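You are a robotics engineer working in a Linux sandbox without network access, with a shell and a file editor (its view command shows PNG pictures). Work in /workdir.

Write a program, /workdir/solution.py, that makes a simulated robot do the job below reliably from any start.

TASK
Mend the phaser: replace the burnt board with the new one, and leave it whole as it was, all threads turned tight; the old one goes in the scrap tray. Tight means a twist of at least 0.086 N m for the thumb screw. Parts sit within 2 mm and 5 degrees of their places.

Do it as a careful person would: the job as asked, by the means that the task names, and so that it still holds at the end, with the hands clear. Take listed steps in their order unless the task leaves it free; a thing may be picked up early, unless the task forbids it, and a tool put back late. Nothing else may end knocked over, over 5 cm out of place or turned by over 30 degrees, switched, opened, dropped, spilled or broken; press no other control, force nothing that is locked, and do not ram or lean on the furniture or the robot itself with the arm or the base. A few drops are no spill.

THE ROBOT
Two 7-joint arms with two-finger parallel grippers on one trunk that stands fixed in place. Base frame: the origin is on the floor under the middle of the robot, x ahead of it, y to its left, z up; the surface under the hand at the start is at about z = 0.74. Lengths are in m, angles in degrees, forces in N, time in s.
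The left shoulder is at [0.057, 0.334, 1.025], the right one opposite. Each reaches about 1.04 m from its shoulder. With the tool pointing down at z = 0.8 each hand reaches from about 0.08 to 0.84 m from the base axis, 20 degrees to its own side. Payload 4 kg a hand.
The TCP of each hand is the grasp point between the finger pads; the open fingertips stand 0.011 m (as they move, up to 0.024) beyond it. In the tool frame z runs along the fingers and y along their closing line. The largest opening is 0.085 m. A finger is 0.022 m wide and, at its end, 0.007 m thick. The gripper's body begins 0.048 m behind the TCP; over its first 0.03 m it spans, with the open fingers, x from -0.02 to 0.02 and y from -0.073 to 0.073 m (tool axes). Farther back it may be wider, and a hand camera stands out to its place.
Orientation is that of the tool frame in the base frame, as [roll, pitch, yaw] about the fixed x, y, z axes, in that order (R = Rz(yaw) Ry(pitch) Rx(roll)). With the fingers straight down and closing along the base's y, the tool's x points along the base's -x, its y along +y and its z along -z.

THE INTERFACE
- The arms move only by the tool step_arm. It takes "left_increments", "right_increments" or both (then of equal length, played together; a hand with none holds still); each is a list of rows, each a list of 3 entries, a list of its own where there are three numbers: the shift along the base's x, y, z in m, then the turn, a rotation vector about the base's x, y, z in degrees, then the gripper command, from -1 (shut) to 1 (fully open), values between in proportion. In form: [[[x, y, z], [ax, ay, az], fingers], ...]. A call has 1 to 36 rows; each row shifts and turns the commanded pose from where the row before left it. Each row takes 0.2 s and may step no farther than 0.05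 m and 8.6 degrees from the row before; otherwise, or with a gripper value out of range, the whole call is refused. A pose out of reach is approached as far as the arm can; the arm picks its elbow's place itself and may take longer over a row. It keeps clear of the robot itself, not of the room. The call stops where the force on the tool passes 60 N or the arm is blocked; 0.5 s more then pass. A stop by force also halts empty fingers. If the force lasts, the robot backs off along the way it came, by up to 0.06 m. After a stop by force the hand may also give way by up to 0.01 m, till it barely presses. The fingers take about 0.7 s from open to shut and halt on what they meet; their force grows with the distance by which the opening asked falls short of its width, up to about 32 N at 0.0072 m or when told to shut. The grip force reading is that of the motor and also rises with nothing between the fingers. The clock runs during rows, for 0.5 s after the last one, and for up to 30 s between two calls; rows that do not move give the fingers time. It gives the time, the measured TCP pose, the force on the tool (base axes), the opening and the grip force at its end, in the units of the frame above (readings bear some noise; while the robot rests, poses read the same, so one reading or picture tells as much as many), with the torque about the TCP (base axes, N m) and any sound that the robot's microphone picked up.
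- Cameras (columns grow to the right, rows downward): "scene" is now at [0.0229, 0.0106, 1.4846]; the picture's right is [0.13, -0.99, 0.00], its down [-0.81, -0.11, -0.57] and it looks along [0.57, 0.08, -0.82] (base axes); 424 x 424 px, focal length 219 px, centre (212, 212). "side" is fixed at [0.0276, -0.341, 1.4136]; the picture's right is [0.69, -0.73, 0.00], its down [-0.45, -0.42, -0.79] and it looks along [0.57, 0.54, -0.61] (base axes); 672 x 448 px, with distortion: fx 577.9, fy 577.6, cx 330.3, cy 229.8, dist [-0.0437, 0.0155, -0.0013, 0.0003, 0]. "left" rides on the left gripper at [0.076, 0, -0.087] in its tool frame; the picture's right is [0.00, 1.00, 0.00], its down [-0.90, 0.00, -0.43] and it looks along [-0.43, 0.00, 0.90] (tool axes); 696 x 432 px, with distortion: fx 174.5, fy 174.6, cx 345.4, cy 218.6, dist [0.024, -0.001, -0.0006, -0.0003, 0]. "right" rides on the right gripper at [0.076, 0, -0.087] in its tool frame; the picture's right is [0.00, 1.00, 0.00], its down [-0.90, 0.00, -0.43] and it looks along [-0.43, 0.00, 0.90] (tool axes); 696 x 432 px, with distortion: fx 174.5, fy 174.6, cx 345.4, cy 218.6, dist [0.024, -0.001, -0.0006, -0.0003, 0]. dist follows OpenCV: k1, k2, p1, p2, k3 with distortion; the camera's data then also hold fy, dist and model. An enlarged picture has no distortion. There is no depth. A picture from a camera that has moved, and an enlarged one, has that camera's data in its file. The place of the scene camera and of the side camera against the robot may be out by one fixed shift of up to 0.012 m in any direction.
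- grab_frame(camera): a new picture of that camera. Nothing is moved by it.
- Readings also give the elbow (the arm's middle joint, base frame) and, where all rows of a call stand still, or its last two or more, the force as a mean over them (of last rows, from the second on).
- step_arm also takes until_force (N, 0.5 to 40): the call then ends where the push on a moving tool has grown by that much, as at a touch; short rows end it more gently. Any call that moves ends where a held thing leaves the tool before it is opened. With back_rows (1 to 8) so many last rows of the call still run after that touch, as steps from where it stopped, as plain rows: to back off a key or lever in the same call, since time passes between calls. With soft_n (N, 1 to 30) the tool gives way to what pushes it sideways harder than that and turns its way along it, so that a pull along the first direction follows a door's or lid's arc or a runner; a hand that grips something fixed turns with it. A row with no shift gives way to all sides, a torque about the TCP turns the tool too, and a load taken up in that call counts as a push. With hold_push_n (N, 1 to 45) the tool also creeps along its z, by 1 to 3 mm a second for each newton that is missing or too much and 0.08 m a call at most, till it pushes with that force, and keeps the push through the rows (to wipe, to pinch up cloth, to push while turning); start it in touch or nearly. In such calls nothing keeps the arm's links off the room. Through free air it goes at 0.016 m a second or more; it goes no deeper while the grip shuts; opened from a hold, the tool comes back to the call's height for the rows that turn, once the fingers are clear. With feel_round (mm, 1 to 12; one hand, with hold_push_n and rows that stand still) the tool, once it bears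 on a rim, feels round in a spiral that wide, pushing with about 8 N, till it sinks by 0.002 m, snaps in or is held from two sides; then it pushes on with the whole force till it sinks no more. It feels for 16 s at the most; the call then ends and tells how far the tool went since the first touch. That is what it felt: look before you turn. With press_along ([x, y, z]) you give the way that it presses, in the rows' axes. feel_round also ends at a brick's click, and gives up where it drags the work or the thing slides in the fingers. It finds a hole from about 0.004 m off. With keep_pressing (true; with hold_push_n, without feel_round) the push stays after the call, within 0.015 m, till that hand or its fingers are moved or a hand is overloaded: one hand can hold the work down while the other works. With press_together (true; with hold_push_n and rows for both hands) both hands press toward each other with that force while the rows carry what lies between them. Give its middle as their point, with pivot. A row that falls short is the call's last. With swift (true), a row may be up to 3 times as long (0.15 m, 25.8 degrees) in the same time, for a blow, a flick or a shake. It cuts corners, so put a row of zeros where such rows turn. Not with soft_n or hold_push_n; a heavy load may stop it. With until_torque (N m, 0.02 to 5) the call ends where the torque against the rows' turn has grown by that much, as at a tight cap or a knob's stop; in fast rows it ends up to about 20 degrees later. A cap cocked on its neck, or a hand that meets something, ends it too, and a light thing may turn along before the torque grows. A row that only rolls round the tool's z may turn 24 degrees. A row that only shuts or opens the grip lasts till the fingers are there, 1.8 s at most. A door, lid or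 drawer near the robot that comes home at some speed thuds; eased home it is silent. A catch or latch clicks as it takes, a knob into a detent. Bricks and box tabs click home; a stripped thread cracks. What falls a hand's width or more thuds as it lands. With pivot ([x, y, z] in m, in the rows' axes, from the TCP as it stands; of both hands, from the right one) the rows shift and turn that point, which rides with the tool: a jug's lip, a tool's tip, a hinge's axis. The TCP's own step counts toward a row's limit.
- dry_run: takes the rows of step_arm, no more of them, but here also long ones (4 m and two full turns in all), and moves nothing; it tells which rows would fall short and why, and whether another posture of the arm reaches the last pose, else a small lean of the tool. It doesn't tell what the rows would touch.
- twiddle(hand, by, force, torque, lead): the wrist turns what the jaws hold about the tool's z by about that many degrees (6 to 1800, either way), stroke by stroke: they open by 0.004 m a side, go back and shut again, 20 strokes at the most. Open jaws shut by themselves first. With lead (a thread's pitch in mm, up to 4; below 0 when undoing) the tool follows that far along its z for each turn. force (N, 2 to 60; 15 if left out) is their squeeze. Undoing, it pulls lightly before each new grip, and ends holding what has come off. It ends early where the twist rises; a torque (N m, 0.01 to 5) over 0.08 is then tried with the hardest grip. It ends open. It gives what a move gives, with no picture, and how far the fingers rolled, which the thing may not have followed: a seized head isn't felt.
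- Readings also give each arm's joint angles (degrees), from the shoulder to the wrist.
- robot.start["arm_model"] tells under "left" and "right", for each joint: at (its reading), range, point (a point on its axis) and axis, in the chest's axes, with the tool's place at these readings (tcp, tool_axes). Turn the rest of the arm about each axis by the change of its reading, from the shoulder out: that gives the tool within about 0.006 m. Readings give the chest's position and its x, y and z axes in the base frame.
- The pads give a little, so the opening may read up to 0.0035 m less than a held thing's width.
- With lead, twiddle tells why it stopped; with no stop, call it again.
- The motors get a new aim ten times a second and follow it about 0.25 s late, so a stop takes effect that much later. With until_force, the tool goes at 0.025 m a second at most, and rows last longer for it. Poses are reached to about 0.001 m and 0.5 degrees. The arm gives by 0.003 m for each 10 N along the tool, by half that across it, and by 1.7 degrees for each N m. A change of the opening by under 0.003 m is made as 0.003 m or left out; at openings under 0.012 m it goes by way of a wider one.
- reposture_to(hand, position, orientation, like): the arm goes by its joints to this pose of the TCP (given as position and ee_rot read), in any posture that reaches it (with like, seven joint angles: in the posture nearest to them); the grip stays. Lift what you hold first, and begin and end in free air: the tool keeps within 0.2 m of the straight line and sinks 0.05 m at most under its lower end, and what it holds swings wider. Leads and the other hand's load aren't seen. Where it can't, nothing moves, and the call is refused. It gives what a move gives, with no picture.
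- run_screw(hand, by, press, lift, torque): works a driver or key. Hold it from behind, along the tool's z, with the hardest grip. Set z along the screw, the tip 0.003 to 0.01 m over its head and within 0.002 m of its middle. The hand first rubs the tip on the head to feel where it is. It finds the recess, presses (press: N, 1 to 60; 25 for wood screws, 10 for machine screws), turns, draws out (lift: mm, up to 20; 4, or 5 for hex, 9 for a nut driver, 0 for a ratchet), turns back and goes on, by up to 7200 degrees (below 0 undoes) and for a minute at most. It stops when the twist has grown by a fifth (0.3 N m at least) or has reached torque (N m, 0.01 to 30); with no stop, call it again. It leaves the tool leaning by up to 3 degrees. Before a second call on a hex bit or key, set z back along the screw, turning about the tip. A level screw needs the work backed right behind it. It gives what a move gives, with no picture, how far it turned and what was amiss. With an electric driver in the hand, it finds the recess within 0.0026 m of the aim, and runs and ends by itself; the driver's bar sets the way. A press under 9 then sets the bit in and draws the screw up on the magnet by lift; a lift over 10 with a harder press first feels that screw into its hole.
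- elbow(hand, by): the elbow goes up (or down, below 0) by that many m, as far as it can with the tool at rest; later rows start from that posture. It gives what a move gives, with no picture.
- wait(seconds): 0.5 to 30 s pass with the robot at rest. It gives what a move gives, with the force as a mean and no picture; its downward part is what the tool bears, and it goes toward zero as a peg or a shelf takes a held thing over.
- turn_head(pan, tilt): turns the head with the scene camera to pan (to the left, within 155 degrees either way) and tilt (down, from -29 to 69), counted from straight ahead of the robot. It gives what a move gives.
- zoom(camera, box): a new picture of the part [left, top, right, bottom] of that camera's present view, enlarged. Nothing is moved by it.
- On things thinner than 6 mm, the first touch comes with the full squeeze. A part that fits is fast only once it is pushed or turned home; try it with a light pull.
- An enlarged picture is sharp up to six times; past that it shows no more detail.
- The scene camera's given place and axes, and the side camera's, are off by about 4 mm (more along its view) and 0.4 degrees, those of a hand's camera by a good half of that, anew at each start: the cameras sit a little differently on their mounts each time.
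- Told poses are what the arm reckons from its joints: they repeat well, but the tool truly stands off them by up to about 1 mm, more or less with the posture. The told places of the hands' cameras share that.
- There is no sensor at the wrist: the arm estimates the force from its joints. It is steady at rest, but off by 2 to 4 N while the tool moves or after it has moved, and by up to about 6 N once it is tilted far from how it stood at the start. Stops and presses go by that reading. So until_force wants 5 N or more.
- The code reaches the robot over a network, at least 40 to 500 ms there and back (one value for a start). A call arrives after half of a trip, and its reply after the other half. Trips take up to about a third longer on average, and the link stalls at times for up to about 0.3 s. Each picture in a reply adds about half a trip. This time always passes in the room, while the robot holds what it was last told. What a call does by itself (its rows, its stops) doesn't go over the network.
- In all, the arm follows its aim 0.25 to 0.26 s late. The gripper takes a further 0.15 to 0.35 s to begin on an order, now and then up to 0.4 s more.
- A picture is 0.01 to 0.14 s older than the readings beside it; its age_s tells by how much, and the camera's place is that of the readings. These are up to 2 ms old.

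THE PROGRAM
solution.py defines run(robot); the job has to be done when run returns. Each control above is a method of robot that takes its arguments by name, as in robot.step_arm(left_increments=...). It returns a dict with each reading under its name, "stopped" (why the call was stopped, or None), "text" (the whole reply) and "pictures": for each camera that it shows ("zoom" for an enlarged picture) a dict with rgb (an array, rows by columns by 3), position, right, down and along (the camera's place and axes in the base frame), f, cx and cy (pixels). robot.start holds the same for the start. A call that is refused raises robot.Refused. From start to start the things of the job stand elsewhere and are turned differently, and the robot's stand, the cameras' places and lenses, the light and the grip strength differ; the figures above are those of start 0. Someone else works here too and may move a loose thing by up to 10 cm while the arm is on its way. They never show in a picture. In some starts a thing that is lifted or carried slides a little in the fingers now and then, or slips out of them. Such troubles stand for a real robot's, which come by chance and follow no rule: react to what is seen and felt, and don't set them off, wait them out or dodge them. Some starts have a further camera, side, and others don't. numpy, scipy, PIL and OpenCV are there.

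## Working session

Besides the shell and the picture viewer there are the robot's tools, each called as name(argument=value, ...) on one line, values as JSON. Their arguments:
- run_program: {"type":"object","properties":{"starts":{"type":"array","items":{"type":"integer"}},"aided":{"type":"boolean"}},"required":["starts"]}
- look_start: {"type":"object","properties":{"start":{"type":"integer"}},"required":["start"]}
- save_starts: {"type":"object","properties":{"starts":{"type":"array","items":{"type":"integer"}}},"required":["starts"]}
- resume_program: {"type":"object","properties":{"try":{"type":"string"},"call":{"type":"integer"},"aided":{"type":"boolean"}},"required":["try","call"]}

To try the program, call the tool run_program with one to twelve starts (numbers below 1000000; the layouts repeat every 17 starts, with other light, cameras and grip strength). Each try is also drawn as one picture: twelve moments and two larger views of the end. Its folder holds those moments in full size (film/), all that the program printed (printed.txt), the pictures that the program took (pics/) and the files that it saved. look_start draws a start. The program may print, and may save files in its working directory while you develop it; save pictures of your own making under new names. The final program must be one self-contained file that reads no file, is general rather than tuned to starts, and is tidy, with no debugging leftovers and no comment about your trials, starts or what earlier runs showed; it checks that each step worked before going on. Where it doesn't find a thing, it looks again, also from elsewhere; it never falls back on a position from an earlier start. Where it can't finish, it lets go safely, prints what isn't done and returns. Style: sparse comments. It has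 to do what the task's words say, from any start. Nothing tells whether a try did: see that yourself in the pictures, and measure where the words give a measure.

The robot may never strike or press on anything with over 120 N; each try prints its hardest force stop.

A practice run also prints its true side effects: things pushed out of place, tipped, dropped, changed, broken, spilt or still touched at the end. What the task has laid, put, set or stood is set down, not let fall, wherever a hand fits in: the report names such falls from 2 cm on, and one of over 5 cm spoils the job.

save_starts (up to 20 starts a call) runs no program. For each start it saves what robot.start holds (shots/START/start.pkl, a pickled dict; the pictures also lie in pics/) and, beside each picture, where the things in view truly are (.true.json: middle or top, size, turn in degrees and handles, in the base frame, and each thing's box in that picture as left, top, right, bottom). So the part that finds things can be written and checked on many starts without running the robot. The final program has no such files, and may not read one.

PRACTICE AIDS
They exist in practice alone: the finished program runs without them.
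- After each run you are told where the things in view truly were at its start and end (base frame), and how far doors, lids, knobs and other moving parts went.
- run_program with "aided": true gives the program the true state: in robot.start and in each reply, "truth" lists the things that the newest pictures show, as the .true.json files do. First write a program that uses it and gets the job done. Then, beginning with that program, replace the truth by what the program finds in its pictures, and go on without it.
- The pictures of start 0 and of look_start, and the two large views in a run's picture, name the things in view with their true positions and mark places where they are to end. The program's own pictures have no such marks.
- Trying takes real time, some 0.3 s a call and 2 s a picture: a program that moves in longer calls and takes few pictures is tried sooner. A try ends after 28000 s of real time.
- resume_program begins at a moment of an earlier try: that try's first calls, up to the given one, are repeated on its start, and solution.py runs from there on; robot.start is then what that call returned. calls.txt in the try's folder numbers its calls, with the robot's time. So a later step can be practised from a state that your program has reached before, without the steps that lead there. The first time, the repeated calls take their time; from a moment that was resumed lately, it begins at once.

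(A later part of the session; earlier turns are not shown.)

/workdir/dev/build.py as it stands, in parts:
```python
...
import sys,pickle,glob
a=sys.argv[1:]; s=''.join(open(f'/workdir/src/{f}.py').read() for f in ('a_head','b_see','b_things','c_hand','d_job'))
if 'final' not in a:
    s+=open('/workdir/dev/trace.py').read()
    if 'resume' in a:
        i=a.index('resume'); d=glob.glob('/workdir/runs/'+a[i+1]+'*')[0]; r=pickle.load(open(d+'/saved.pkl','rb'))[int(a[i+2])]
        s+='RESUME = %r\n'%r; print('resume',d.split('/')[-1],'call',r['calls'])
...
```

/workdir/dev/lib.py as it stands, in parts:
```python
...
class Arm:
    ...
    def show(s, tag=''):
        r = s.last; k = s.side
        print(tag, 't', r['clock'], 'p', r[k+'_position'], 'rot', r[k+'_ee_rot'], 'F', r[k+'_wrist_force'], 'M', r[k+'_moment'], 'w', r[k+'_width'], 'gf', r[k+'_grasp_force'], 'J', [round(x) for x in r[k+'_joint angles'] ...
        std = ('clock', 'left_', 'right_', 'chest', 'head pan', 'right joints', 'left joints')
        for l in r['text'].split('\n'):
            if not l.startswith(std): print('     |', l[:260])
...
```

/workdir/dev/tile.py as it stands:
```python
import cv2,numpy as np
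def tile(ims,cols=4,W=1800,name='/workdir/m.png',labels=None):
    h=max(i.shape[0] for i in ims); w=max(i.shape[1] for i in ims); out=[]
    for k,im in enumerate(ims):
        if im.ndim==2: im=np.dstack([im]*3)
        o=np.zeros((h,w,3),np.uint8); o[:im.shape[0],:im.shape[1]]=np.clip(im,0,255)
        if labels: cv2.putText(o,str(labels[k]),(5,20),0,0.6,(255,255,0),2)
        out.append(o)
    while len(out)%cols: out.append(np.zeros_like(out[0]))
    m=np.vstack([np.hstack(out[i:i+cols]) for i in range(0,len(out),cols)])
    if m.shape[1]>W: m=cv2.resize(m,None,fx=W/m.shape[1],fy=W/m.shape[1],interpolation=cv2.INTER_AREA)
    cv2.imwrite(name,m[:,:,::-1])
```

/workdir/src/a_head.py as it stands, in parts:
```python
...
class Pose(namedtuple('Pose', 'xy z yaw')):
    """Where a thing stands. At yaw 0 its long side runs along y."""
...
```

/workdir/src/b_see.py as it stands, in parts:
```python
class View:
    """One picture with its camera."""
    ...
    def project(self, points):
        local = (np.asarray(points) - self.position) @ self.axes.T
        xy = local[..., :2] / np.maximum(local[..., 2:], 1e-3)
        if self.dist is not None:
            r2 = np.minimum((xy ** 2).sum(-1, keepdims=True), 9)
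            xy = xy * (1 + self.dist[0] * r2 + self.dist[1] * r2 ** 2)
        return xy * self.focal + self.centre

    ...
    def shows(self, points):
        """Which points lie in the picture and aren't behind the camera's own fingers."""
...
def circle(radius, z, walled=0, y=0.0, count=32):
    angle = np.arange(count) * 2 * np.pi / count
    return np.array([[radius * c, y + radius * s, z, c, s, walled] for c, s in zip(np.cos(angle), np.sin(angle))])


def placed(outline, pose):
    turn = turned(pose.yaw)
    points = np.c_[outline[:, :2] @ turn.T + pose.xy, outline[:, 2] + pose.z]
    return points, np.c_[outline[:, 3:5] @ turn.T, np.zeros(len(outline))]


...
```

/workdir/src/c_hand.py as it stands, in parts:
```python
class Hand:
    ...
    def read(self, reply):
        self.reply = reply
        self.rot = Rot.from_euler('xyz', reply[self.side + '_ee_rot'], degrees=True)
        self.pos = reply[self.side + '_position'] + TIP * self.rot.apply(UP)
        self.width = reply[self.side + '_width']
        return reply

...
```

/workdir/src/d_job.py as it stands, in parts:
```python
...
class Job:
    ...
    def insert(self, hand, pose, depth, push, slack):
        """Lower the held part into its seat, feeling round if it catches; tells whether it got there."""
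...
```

```bash
cd /workdir && grep -v '   T v' runs/020_start2/log.txt | grep -v -E 'spot v|-> True|-> <' | cut -c1-260 | sed -n '45,200p'
```

```text
  304 #82  park_screw  1
  310 #86   fit v14 124 <503.9 -229.2 758.0 y-0.6> q0.65 from <502.9 -229.8 758.0 y-0.6>
  310 #86   check_grip  R  0
  310 #87    fit v15 48 <504.2 -206.4 803.4 y0.0> q0.53 from <504.5 -207.2 803.4 y0.0>
  310 #87   insert  R <504.1 -207.2 758.0 y0.0> 0.009 6 0.003
  314 #89    settled [-0.   0.3  1. ] lean [ 0.5 -0.3] yaw 0.0 J [1, 41, -22, 102, 22, 40, 146]
  316 #90    * r {'until_force': 6} [ 504.8 -208.2  758.9] [179.6, 0.5, -179.8] F [-0.5, -0.4, 5.3] w 0.0168 
  319 #92  === STEP 5 take the plate off
  319 #92  take_plate_off 
  319 #92   free_spot  (R) 0.066
  325 #97   -> [0.3960 -0.0893]
  325 #97   pick_plate 
  327 #98    locate  R back plate
  331 #100     fit v17 168 <549.4 -58.8 811.0 y0.4> q0.74 from <548.5 -59.0 811.5 y0.0>
  331 #100    pick  R <549.4 -58.8 811.0 y0.4>   0.4314 [0.0000 0.0000]
  336 #103     * r {'until_force': 8} [549.5 -59.1 813.5] [-179.8, -0.2, -179.3] F [0.4, 0.2, 1.9] w 0.0601 
  336 #104     fit v18 168 <549.8 -59.2 811.0 y0.4> q0.81 from <549.4 -58.8 811.0 y0.4>
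  337 #105     settled [ 0.2 -0.2  0.8] lean [0. 0.] yaw 0.4 J [6, 54, -47, 77, 41, 66, 124]
  339 #106   set_down  R  <396.0 -89.3 746.5 y0.1>
  347 #109    * r {'until_force': 6} [396.4 -90.  748.4] [-179.8, 0.0, -179.8] F [0.4, 2.5, 1.9] w 0.044 stopped in row 10 (right hand): the force on the tool change
  350 #111  === STEP 6 pull the burnt board
  350 #111  pull_burnt_board 
  351 #112   see_case  R
  354 #114    fit v19 244 <549.4 -59.0 807.1 y0.3> q0.75 from <550.0 -59.3 808.5 y0.1>
  354 #114   -> v19
  354 #114   fit v19 130 <550.1 -45.0 787.7 y0.3> q0.49 from <549.3 -45.0 787.7 y0.3>
  354 #114   pick  R <550.1 -45.0 787.7 y0.3>   0.3351 [0.0000 -0.0000]
  359 #117    * r {'until_force': 8} [549.7 -44.5 790.8] [180.0, 0.1, -179.8] F [1.6, -0.7, 2.6] w 0.0276 
  359 #118    fit v20 130 <547.0 -45.1 787.7 y-1.1> q0.38 from <550.1 -45.0 787.7 y0.3>
  364 #122    settled [-0.2  0.4 -0.5] lean [ 0. -0.] yaw 0.3 J [8, 56, -45, 77, 41, 63, 122]
  365 #123   brace 
  374 #126    * l {'until_force': 6} [549.    0.2 804.1] [179.9, -60.1, -89.6] F [-1.2, 1.2, -0.9] w 0.0491 stopped in row 9 (left hand): the force on the tool changed 
  378 #128   * r {} [550.  -45.6 806.7] [180.0, 0.1, -179.8] F [0.9, -1.2, -0.8] w 0.0181 heard: pop
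  378 #128   unbrace 
  386 #131  === STEP 7 scrap the burnt board
  386 #131  scrap_burnt_board 
  390 #133   set_down  R  <597.8 -242.1 752.5 y0.0>
  396 #136    * r {'until_force': 6} [ 598.2 -243.9  755. ] [180.0, 0.1, 179.8] F [0.1, 0.1, 0.4] w 0.0181 stopped in row 10 (right hand): the force on the tool change
  398 #138  === STEP 8 fit the new board
  398 #138  fit_new_board 
  400 #139   see_case  R
  402 #141    fit v22 244 <549.3 -59.7 807.2 y0.2> q0.77 from <549.4 -59.0 807.1 y0.3>
  402 #141   -> v22
  402 #141   locate  R new board
  405 #143    fit v23 130 <308.8 4.2 747.7 y45.2> q0.78 from <308.2 4.3 748.5 y45.0>
  405 #143   pick  R <308.8 4.2 747.7 y45.2>   -134.8 [0.0000 -0.0000]
  413 #147    * r {'until_force': 8} [308.8   4.2 750.7] [179.8, 0.1, 45.4] F [1.2, 0.0, 1.9] w 0.0276 
  413 #148    fit v24 130 <308.8 3.7 747.7 y45.3> q0.78 from <308.8 4.2 747.7 y45.2>
  414 #149    settled [-0.2  0.  -0.3] lean [ 0. -0.] yaw -134.8 J [84, 45, 46, 113, -48, 43, 37]
  421 #152   check_grip  R  0.002
  421 #153    fit v25 130 <549.0 -45.1 822.6 y0.6> q0.56 from <548.5 -45.9 822.1 y0.2>
  421 #153   insert  R <549.2 -45.7 787.8 y0.2> 0.007 22 0.0012
  424 #155    settled [-0.1  0.1 -0.5] lean [0. 0.] yaw -180.2 J [58, 57, 57, 80, -49, 69, 4]
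  427 #156    * r {'until_force': 22} [549.6 -46.  790.7] [-179.8, -0.3, 0.0] F [-2.7, -1.8, 18.2] w 0.0181 heard: snap
  430 #158   see_case  R
  436 #162    fit v26 244 <549.1 -59.5 807.1 y0.1> q0.73 from <549.3 -59.7 807.2 y0.2>
  436 #162   -> v26
  436 #162   fit v26 130 <551.0 -45.8 784.3 y-0.0> q0.67 from <549.1 -45.5 787.7 y0.1>
  436 #162  === STEP 9 put the plate on
  436 #162  put_plate_on 
  436 #162   see_case  R
  438 #164    fit v27 244 <549.2 -59.5 807.0 y0.1> q0.75 from <549.1 -59.5 807.1 y0.1>
  438 #164   -> v27
  438 #164   pick_plate 
  440 #165    locate  R back plate
  442 #167     fit v28 168 <396.1 -89.7 745.8 y-0.0> q0.84 from <395.2 -89.7 746.5 y0.0>
  442 #167    pick  R <396.1 -89.7 745.8 y-0.0>   -0.006478 [0.0000 0.0000]
  447 #170     * r {'until_force': 8} [395.9 -89.8 747.2] [179.9, -0.1, -179.8] F [1.1, -0.1, 1.6] w 0.0601 
  447 #171     fit v29 168 <396.6 -90.0 745.8 y0.0> q0.62 from <396.1 -89.7 745.8 y-0.0>
  448 #172     settled [ 0.  -0.1 -0.2] lean [0. 0.] yaw -0.0 J [-5, 63, -68, 111, 69, 62, 84]
  456 #175   check_grip  R  0.002
  456 #176    fit v30 168 <549.5 -59.1 821.6 y0.0> q0.62 from <548.7 -59.7 821.3 y0.1>
  456 #176   insert  R <549.2 -59.5 810.0 y0.1> 0.003 6 0.0007
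  458 #178    settled [-0.1  0.   0.1] lean [0. 0.] yaw 0.2 J [-2, 66, -72, 77, 62, 79, 111]
  460 #179    * r {'until_force': 6} [548.2 -60.2 813.1] [179.9, 0.0, -179.8] F [-0.4, 0.3, 1.8] w 0.044 stopped in row 5 (right hand): the force on the tool changed
  477 #180    * r {'hold_push_n': 8, 'feel_round': 3} [549.3 -59.5 812.5] [179.9, 0.2, 178.6] F [4.7, 4.2, 6.8] w 0.044 the right tool went since the first touch: [0.0008, 0.0005, -0.0008]
  477 #180   -> False
  480 #182   locate  R back plate
  482 #184    fit v31 168 <549.6 -59.0 811.2 y-1.1> q0.75 from <549.5 -58.9 810.0 y-0.0>
  482 #184  === STEP 10 start a screw
  482 #184  start_screw  1
  482 #184   locate  R screw block
  484 #186    fit v32 124 <503.8 -229.4 757.5 y-0.5> q0.94 from <503.0 -229.2 758.0 y-0.0>
  484 #186   see_head  R <503.9 -207.4 758.0 y0.0> [0.0000 -0.0000]
  488 #189    fit v33 48 <503.9 -207.7 758.0 y0.0> q0.65 from <503.9 -207.4 758.0 y0.0>
  488 #189   pick  R <503.9 -207.7 758.0 y0.0>   0 [0.0000 -0.0000]
  492 #192    * r {'until_force': 8} [ 502.4 -209.5  757.5] [179.9, -0.3, 179.8] F [-0.2, -0.7, 6.6] w 0.0272 
  492 #193    fit v34 48 <503.7 -207.4 758.0 y0.0> q0.73 from <503.9 -207.7 758.0 y0.0>
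  497 #197    settled [-0.5 -0.2 -2.6] lean [ 0. -0.] yaw 0.0 J [-22, 64, -68, 101, 66, 66, 111]
  502 #200   fit v35 32 <550.9 -6.6 811.5 y0.0> q0.97 from <550.6 -6.6 811.5 y0.0>
  502 #200   check_grip  R  0
  502 #201    fit v36 48 <551.9 -4.8 836.9 y0.0> q0.61 from <550.7 -5.7 836.9 y0.0>
  502 #201   insert  R <550.9 -6.6 816.0 y0.0> 0.0045 6 0.002
  508 #205    settled [ 0.   0.2 -4.8] lean [0. 0.] yaw 0.0 J [7, 66, -68, 69, 59, 80, 112]
  509 #206    * r {'until_force': 6} [549.7  -6.6 816.7] [-179.9, -0.3, 179.8] F [-1.9, -0.8, 1.8] w 0.0168 stopped in row 5 (right hand): the force on the tool changed
  509 #206  === STEP 11 tighten a screw
  509 #206  tighten_screw  1
  514 #210   settled [ 0.2 -0.  -0.1] lean [ 0. -0.] yaw -0.2 J [7, 66, -67, 69, 59, 80, 112]
  514 #210   strokes  R 6 1
  626 #217   * r {'hand': 'right', 'by': 900, 'lead': 0.7, 'torque': 0.15} [550.   -6.7 814.1] [179.8, 0.5, -76.0] F [0.2, -0.3, 0.1] w 0.0252 fingers rolled: 572.0 | strokes: 5 | stopped: the twist at the wrist rose to the torque asked for
  628 #219  === STEP 12 start a screw
  628 #219  start_screw  -1
  628 #219   locate  R screw block
  636 #223    fit v37 124 <505.0 -227.7 757.4 y-0.4> q0.93 from <504.1 -227.6 757.5 y0.0>
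  636 #223   see_head  R <504.9 -249.7 758.0 y0.0> [0.0000 -0.0000]
  638 #226    fit v38 48 <503.9 -250.7 758.0 y0.0> q0.67 from <504.9 -249.7 758.0 y0.0>
  638 #226   pick  R <503.9 -250.7 758.0 y0.0>   0 [0.0000 -0.0000]
  643 #229    * r {'until_force': 8} [ 504.4 -250.8  759.7] [-179.9, -0.1, 180.0] F [0.9, 0.9, 1.7] w 0.0252 
  643 #230    fit v39 48 <504.1 -250.6 758.0 y0.0> q0.73 from <503.9 -250.7 758.0 y0.0>
  645 #232    settled [-0.2  0.1  0. ] lean [ 0. -0.] yaw 0.0 J [-28, 63, -69, 103, 66, 65, 115]
  650 #235   fit v40 32 <550.3 -111.5 811.5 y0.0> q0.94 from <548.6 -111.5 811.5 y0.0>
  650 #235   check_grip  R  0
  650 #236    fit v41 48 <548.3 -111.8 841.5 y0.0> q0.62 from <548.3 -111.6 841.5 y0.0>
  650 #236   insert  R <550.3 -111.5 816.0 y0.0> 0.0045 6 0.002
  654 #238    settled [-0.1  0.1 -0.1] lean [0. 0.] yaw 0.0 J [-8, 62, -70, 82, 59, 77, 115]
  656 #239    * r {'until_force': 6} [ 549.8 -111.6  818.3] [-179.9, 0.0, 180.0] F [-0.1, 0.5, 3.4] w 0.0168 stopped in row 6 (right hand): the force on the tool changed
  656 #239  === STEP 13 tighten a screw
  656 #239  tighten_screw  -1
  662 #245   settled [-0.5 -0.   0.2] lean [ 0. -0.] yaw 0.0 J [-8, 63, -70, 82, 59, 76, 115]
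  662 #245   strokes  R 6 1
  772 #252   * r {'hand': 'right', 'by': 900, 'lead': 0.7, 'torque': 0.15} [ 549.6 -111.6  812.6] [-180.0, 0.2, -63.3] F [0.9, -0.2, 1.3] w 0.0252 fingers rolled: 566.0 | strokes: 6 | stopped: the twist at the wrist rose to the torque asked for
```

```bash
cd /workdir && sed -n '40,52p;208,220p' runs/020_start2/calls.txt | cut -c1-200; ls runs/020_start2 | head; ls -la --time-style=full-iso runs/020_start2/ | head -8; ls -la --time-style=full-iso runs/020_start0/ | head -8
```

```text
40 55.7 s step_arm
41 57.0 s step_arm
42 67.0 s step_arm
43 77.4 s step_arm
44 87.5 s step_arm
45 97.6 s step_arm
46 107.5 s step_arm
47 117.6 s step_arm
48 127.5 s step_arm
49 162.4 s twiddle
50 164.1 s step_arm
51 165.6 s step_arm
52 168.4 s step_arm
208 511.9 s step_arm
209 513.1 s step_arm
210 514.2 s step_arm
211 520.2 s step_arm
212 531.6 s step_arm
213 542.0 s step_arm
214 552.1 s step_arm
215 562.5 s step_arm
216 573.1 s step_arm
217 625.6 s twiddle
218 626.5 s step_arm
219 627.6 s step_arm
220 628.7 s step_arm
calls.txt
film
film.png
log.txt
pics
pics.pkl
printed.txt
saved.pkl
solution.py
v000.png
total 14772
drwxr-xr-x  4 agent agent    4096 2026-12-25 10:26:01.433658367 +0000 .
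drwxr-xr-x 44 agent agent    4096 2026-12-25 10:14:42.001633534 +0000 ..
-rw-r--r--  1 agent agent    5075 1970-01-01 00:00:00.000000000 +0000 calls.txt
drwxr-xr-x  2 agent agent    4096 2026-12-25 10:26:01.189658358 +0000 film
-rw-r--r--  1 agent agent 1115453 1970-01-01 00:00:00.000000000 +0000 film.png
-rw-r--r--  1 agent agent   22696 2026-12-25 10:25:34.409657379 +0000 log.txt
drwxr-xr-x  2 agent agent    4096 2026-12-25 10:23:48.241789610 +0000 pics
total 15340
drwxr-xr-x  4 agent agent    4096 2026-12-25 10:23:38.101653128 +0000 .
drwxr-xr-x 44 agent agent    4096 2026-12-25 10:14:42.001633534 +0000 ..
-rw-r--r--  1 agent agent    4794 1970-01-01 00:00:00.000000000 +0000 calls.txt
drwxr-xr-x  2 agent agent    4096 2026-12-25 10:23:37.797653117 +0000 film
-rw-r--r--  1 agent agent 1104689 1970-01-01 00:00:00.000000000 +0000 film.png
-rw-r--r--  1 agent agent   22835 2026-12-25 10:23:18.537652413 +0000 log.txt
drwxr-xr-x  2 agent agent    4096 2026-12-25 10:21:55.803818782 +0000 pics
```

```bash
cd /workdir && cat dev/tile.py; cat > dev/show.py <<'E'
# show.py RUN n n n ... : views with their fits
import sys,pickle,glob; sys.path.insert(0,'/workdir/dev')
from tile import *
for f in ('a_head','b_see','b_things'): exec(open(f'/workdir/src/{f}.py').read())
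np.set_printoptions(precision=2,suppress=True,linewidth=200)
def rundir(r): return glob.glob('/workdir/runs/'+r)[0] if glob.glob('/workdir/runs/'+r) else glob.glob('/workdir/runs/'+r+'*')[0]
def load(r,n):
    d=rundir(r); p=dict(pickle.load(open(d+'/pics.pkl','rb'))[n]); p['rgb']=cv2.imread(d+'/v%03d.png'%n)[:,:,::-1].copy()
    t=p['tool']; return View(p,(0,0,0),t and (t[0],Rot.from_quat(t[1]),t[2])),p
def draw(v,outline,pose,im=None,col=(0,255,255)):
    im=v.rgb.copy() if im is None else im
    pts,_=placed(outline,pose); ok=v.shows(pts)
    for (u,w),k in zip(v.project(pts)-0.5,ok): cv2.circle(im,(int(u*16),int(w*16)),16,col if k else (255,0,255),-1,cv2.LINE_AA,4)
    return im
def sheet(ims,cols=2,w=640,out='/workdir/m.png'):
    ims=[cv2.resize(i,(w,int(w*i.shape[0]/i.shape[1])),interpolation=cv2.INTER_AREA) for i in ims]; h=max(i.shape[0] for i in ims)
    rows=(len(ims)+cols-1)//cols; S=np.zeros((rows*h,cols*w,3),np.uint8)
    for k,i in enumerate(ims): S[k//cols*h:k//cols*h+i.shape[0],k%cols*w:k%cols*w+w]=i
    cv2.imwrite(out,S[:,:,::-1])
if __name__=='__main__':
    ims=[]; r=None; cols=2
    for a in sys.argv[1:]:
        if a.startswith('c'): cols=int(a[1:]); continue
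        if '_' in a: r=a; continue
        v,p=load(r,int(a)); im=v.rgb.copy()
        for o,g,f,q in p['fits']: draw(v,o,Pose(*f),im)
        cv2.putText(im,'%s v%s'%(r,a),(5,20),0,0.6,(255,255,0),2); ims.append(im)
    sheet(ims,cols,1280//cols)
E
python dev/show.py 020_start0 8 9 11 22 24 25
```

```text
import cv2,numpy as np
def tile(ims,cols=4,W=1800,name='/workdir/m.png',labels=None):
    h=max(i.shape[0] for i in ims); w=max(i.shape[1] for i in ims); out=[]
    for k,im in enumerate(ims):
        if im.ndim==2: im=np.dstack([im]*3)
        o=np.zeros((h,w,3),np.uint8); o[:im.shape[0],:im.shape[1]]=np.clip(im,0,255)
        if labels: cv2.putText(o,str(labels[k]),(5,20),0,0.6,(255,255,0),2)
        out.append(o)
    while len(out)%cols: out.append(np.zeros_like(out[0]))
    m=np.vstack([np.hstack(out[i:i+cols]) for i in range(0,len(out),cols)])
    if m.shape[1]>W: m=cv2.resize(m,None,fx=W/m.shape[1],fy=W/m.shape[1],interpolation=cv2.INTER_AREA)
    cv2.imwrite(name,m[:,:,::-1])
```

View /workdir/m.png

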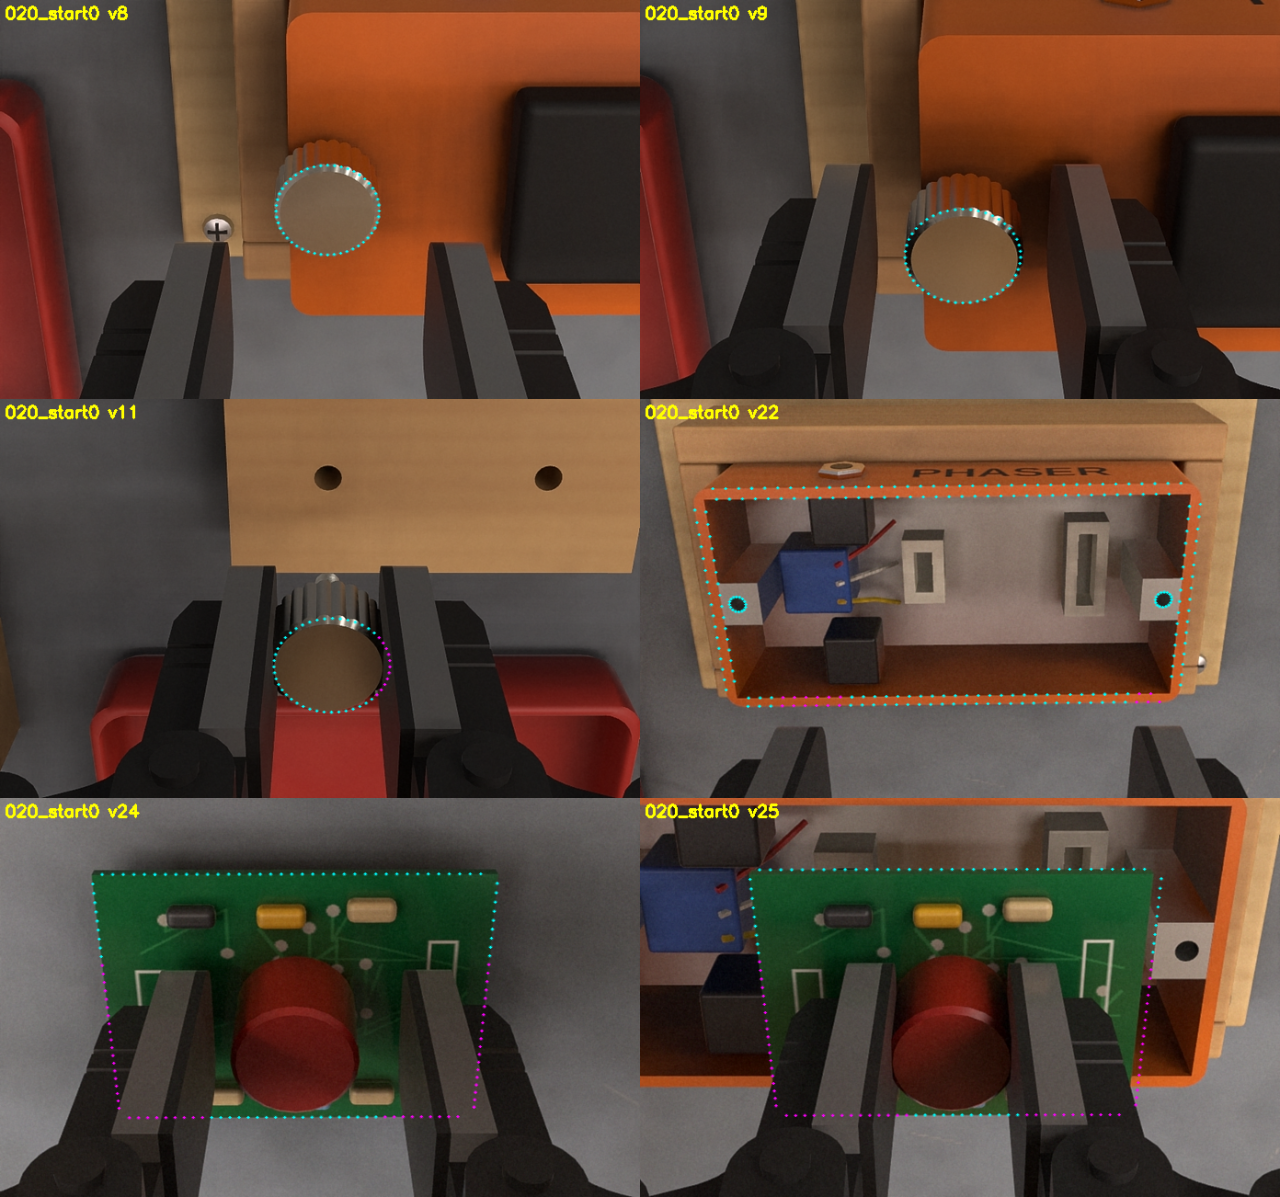

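```bash
cd /workdir && python - <<'E'
import json
t=json.load(open('shots/0/pics/000_scene.true.json')) if False else None
import glob,pickle
p=pickle.load(open('/workdir/runs/020_start2/pics.pkl','rb'))
for n in (8,26,33,41):
    for t in p[n]['truth']:
        if t['name'] in ('back plate','new board','burnt board','thumb screw','screw block','scrap tray','phaser pedal'): print(n,t)
E
ls runs/018_start1 runs/018_start3; cat runs/018_start1/printed.txt | cut -c1-250 | head -30
```

```text
8 {'name': 'back plate', 'centre': [0.55, -0.06, 0.813], 'size': [0.118, 0.058, 0.016], 'yaw': -90.0, 'tilt': 0, 'foot_top_z': [0.805, 0.821]}
8 {'name': 'new board', 'centre': [0.309, 0.004, 0.752], 'size': [0.058, 0.044, 0.024], 'yaw': -45.0, 'tilt': 0, 'foot_top_z': [0.74, 0.764]}
8 {'name': 'thumb screw', 'centre': [0.55, -0.007, 0.813], 'size': [0.017, 0.017, 0.023], 'yaw': -90.0, 'tilt': 0, 'foot_top_z': [0.802, 0.825]}
8 {'name': 'thumb screw', 'centre': [0.55, -0.112, 0.813], 'size': [0.017, 0.017, 0.023], 'yaw': -90.0, 'tilt': 0, 'foot_top_z': [0.802, 0.825]}
8 {'name': 'phaser pedal', 'centre': [0.55, -0.06, 0.783], 'size': [0.118, 0.058, 0.049], 'yaw': -90.0, 'tilt': 0, 'foot_top_z': [0.759, 0.808]}
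8 {'name': 'screw block', 'centre': [0.505, -0.23, 0.749], 'size': [0.084, 0.044, 0.018], 'yaw': -90.0, 'tilt': 0, 'foot_top_z': [0.74, 0.758]}
8 {'name': 'scrap tray', 'centre': [0.612, -0.243, 0.751], 'size': [0.125, 0.105, 0.022], 'yaw': -90.0, 'tilt': 0, 'foot_top_z': [0.74, 0.762]}
26 {'name': 'back plate', 'centre': [0.397, -0.09, 0.748], 'size': [0.118, 0.058, 0.016], 'yaw': -90.0, 'tilt': 0, 'foot_top_z': [0.74, 0.755]}
26 {'name': 'new board', 'centre': [0.55, -0.046, 0.792], 'size': [0.058, 0.044, 0.024], 'yaw': -90.0, 'tilt': 0, 'foot_top_z': [0.78, 0.804]}
26 {'name': 'thumb screw', 'centre': [0.504, -0.208, 0.759], 'size': [0.017, 0.017, 0.023], 'yaw': 2.0, 'tilt': 0, 'foot_top_z': [0.748, 0.771]}
26 {'name': 'thumb screw', 'centre': [0.503, -0.253, 0.759], 'size': [0.017, 0.017, 0.023], 'yaw': -3.0, 'tilt': 0, 'foot_top_z': [0.748, 0.771]}
26 {'name': 'burnt board', 'centre': [0.598, -0.244, 0.756], 'size': [0.058, 0.044, 0.024], 'yaw': -90.0, 'tilt': 0, 'foot_top_z': [0.744, 0.768]}
26 {'name': 'phaser pedal', 'centre': [0.549, -0.06, 0.783], 'size': [0.118, 0.058, 0.049], 'yaw': -90.0, 'tilt': 0, 'foot_top_z': [0.759, 0.808]}
26 {'name': 'screw block', 'centre': [0.504, -0.23, 0.749], 'size': [0.084, 0.044, 0.018], 'yaw': -91.0, 'tilt': 0, 'foot_top_z': [0.74, 0.758]}
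26 {'name': 'scrap tray', 'centre': [0.612, -0.243, 0.751], 'size': [0.125, 0.105, 0.022], 'yaw': -90.0, 'tilt': 0, 'foot_top_z': [0.74, 0.762]}
33 {'name': 'back plate', 'centre': [0.55, -0.06, 0.813], 'size': [0.118, 0.058, 0.016], 'yaw': -91.0, 'tilt': 0, 'foot_top_z': [0.805, 0.821]}
33 {'name': 'new board', 'centre': [0.55, -0.046, 0.792], 'size': [0.058, 0.044, 0.024], 'yaw': -91.0, 'tilt': 0, 'foot_top_z': [0.78, 0.804]}
33 {'name': 'thumb screw', 'centre': [0.504, -0.208, 0.759], 'size': [0.017, 0.017, 0.023], 'yaw': 2.0, 'tilt': 0, 'foot_top_z': [0.748, 0.771]}
33 {'name': 'thumb screw', 'centre': [0.503, -0.253, 0.759], 'size': [0.017, 0.017, 0.023], 'yaw': -3.0, 'tilt': 0, 'foot_top_z': [0.748, 0.771]}
33 {'name': 'burnt board', 'centre': [0.598, -0.244, 0.756], 'size': [0.058, 0.044, 0.024], 'yaw': -90.0, 'tilt': 0, 'foot_top_z': [0.744, 0.768]}
33 {'name': 'screw block', 'centre': [0.504, -0.23, 0.749], 'size': [0.084, 0.044, 0.018], 'yaw': -91.0, 'tilt': 0, 'foot_top_z': [0.74, 0.758]}
33 {'name': 'scrap tray', 'centre': [0.612, -0.243, 0.751], 'size': [0.125, 0.105, 0.022], 'yaw': -90.0, 'tilt': 0, 'foot_top_z': [0.74, 0.762]}
33 {'name': 'phaser pedal', 'centre': [0.55, -0.06, 0.783], 'size': [0.118, 0.058, 0.049], 'yaw': -91.0, 'tilt': 0, 'foot_top_z': [0.759, 0.808]}
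41 {'name': 'back plate', 'centre': [0.55, -0.059, 0.813], 'size': [0.118, 0.058, 0.016], 'yaw': -90.0, 'tilt': 0, 'foot_top_z': [0.805, 0.821]}
41 {'name': 'new board', 'centre': [0.551, -0.046, 0.792], 'size': [0.058, 0.044, 0.024], 'yaw': -90.0, 'tilt': 0, 'foot_top_z': [0.78, 0.804]}
41 {'name': 'thumb screw', 'centre': [0.55, -0.007, 0.813], 'size': [0.017, 0.017, 0.023], 'yaw': -31.0, 'tilt': 0, 'foot_top_z': [0.802, 0.825]}
41 {'name': 'thumb screw', 'centre': [0.549, -0.112, 0.843], 'size': [0.017, 0.017, 0.023], 'yaw': -3.0, 'tilt': 0, 'foot_top_z': [0.832, 0.855]}
41 {'name': 'burnt board', 'centre': [0.598, -0.244, 0.756], 'size': [0.058, 0.044, 0.024], 'yaw': -90.0, 'tilt': 0, 'foot_top_z': [0.744, 0.768]}
41 {'name': 'phaser pedal', 'centre': [0.55, -0.06, 0.783], 'size': [0.118, 0.058, 0.049], 'yaw': -90.0, 'tilt': 0, 'foot_top_z': [0.759, 0.808]}
41 {'name': 'screw block', 'centre': [0.505, -0.228, 0.749], 'size': [0.084, 0.044, 0.018], 'yaw': -91.0, 'tilt': 0, 'foot_top_z': [0.74, 0.758]}
41 {'name': 'scrap tray', 'centre': [0.612, -0.243, 0.751], 'size': [0.125, 0.105, 0.022], 'yaw': -90.0, 'tilt': 0, 'foot_top_z': [0.74, 0.762]}
runs/018_start1:
calls.txt
film
film.png
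pics
printed.txt
solution.py

runs/018_start3:
calls.txt
film
film.png
pics
printed.txt
solution.py
above 11.3 rel [0.0, 0.0, -127.0] z 0.752 -19.0 0 0.0299  
above 13.3 rel [-0.0, -0.0, -78.0] z 0.752 -19.0 0 0.0299  
grip 16.4 rel [-0.0, 0.0, -24.0] z 0.752 -19.0 0 0.018  
go 17.7 rel [0.0, 0.0, -24.0] z 0.777 -19.0 0 0.018  
go 20.1 rel [0.0, 0.0, -24.0] z 0.847 -19.0 0 0.018  
go 24.0 rel [0.0, 1.0, -23.0] z 0.847 -22.0 0 0.0176  
go 25.8 rel [0.0, 0.0, -24.0] z 0.846 -22.0 0 0.0176  
low 28.2 rel [0.0, -0.0, -24.0] z 0.766 -22.0 0 0.0176  
go 34.3 rel [0.0, 0.0, -24.0] z 0.776 -22.0 0 0.0176  
go 36.1 rel [0.0, 0.0, -24.0] z 0.846 -22.0 0 0.0176  
go 37.5 rel [-0.0, 0.0, -24.0] z 0.846 -22.0 0 0.0176  
go 39.3 rel [0.0, -0.0, -24.0] z 0.846 -22.0 0 0.0176  
low 41.7 rel [-0.0, -0.0, -24.0] z 0.766 -22.0 0 0.0176  
end 49.6 rel [0.0, 0.0, -124.0] z 0.752 -22.0 0 0.0405  
   T phaser [0.65, -0.06, 0.783] y-90 t0
```

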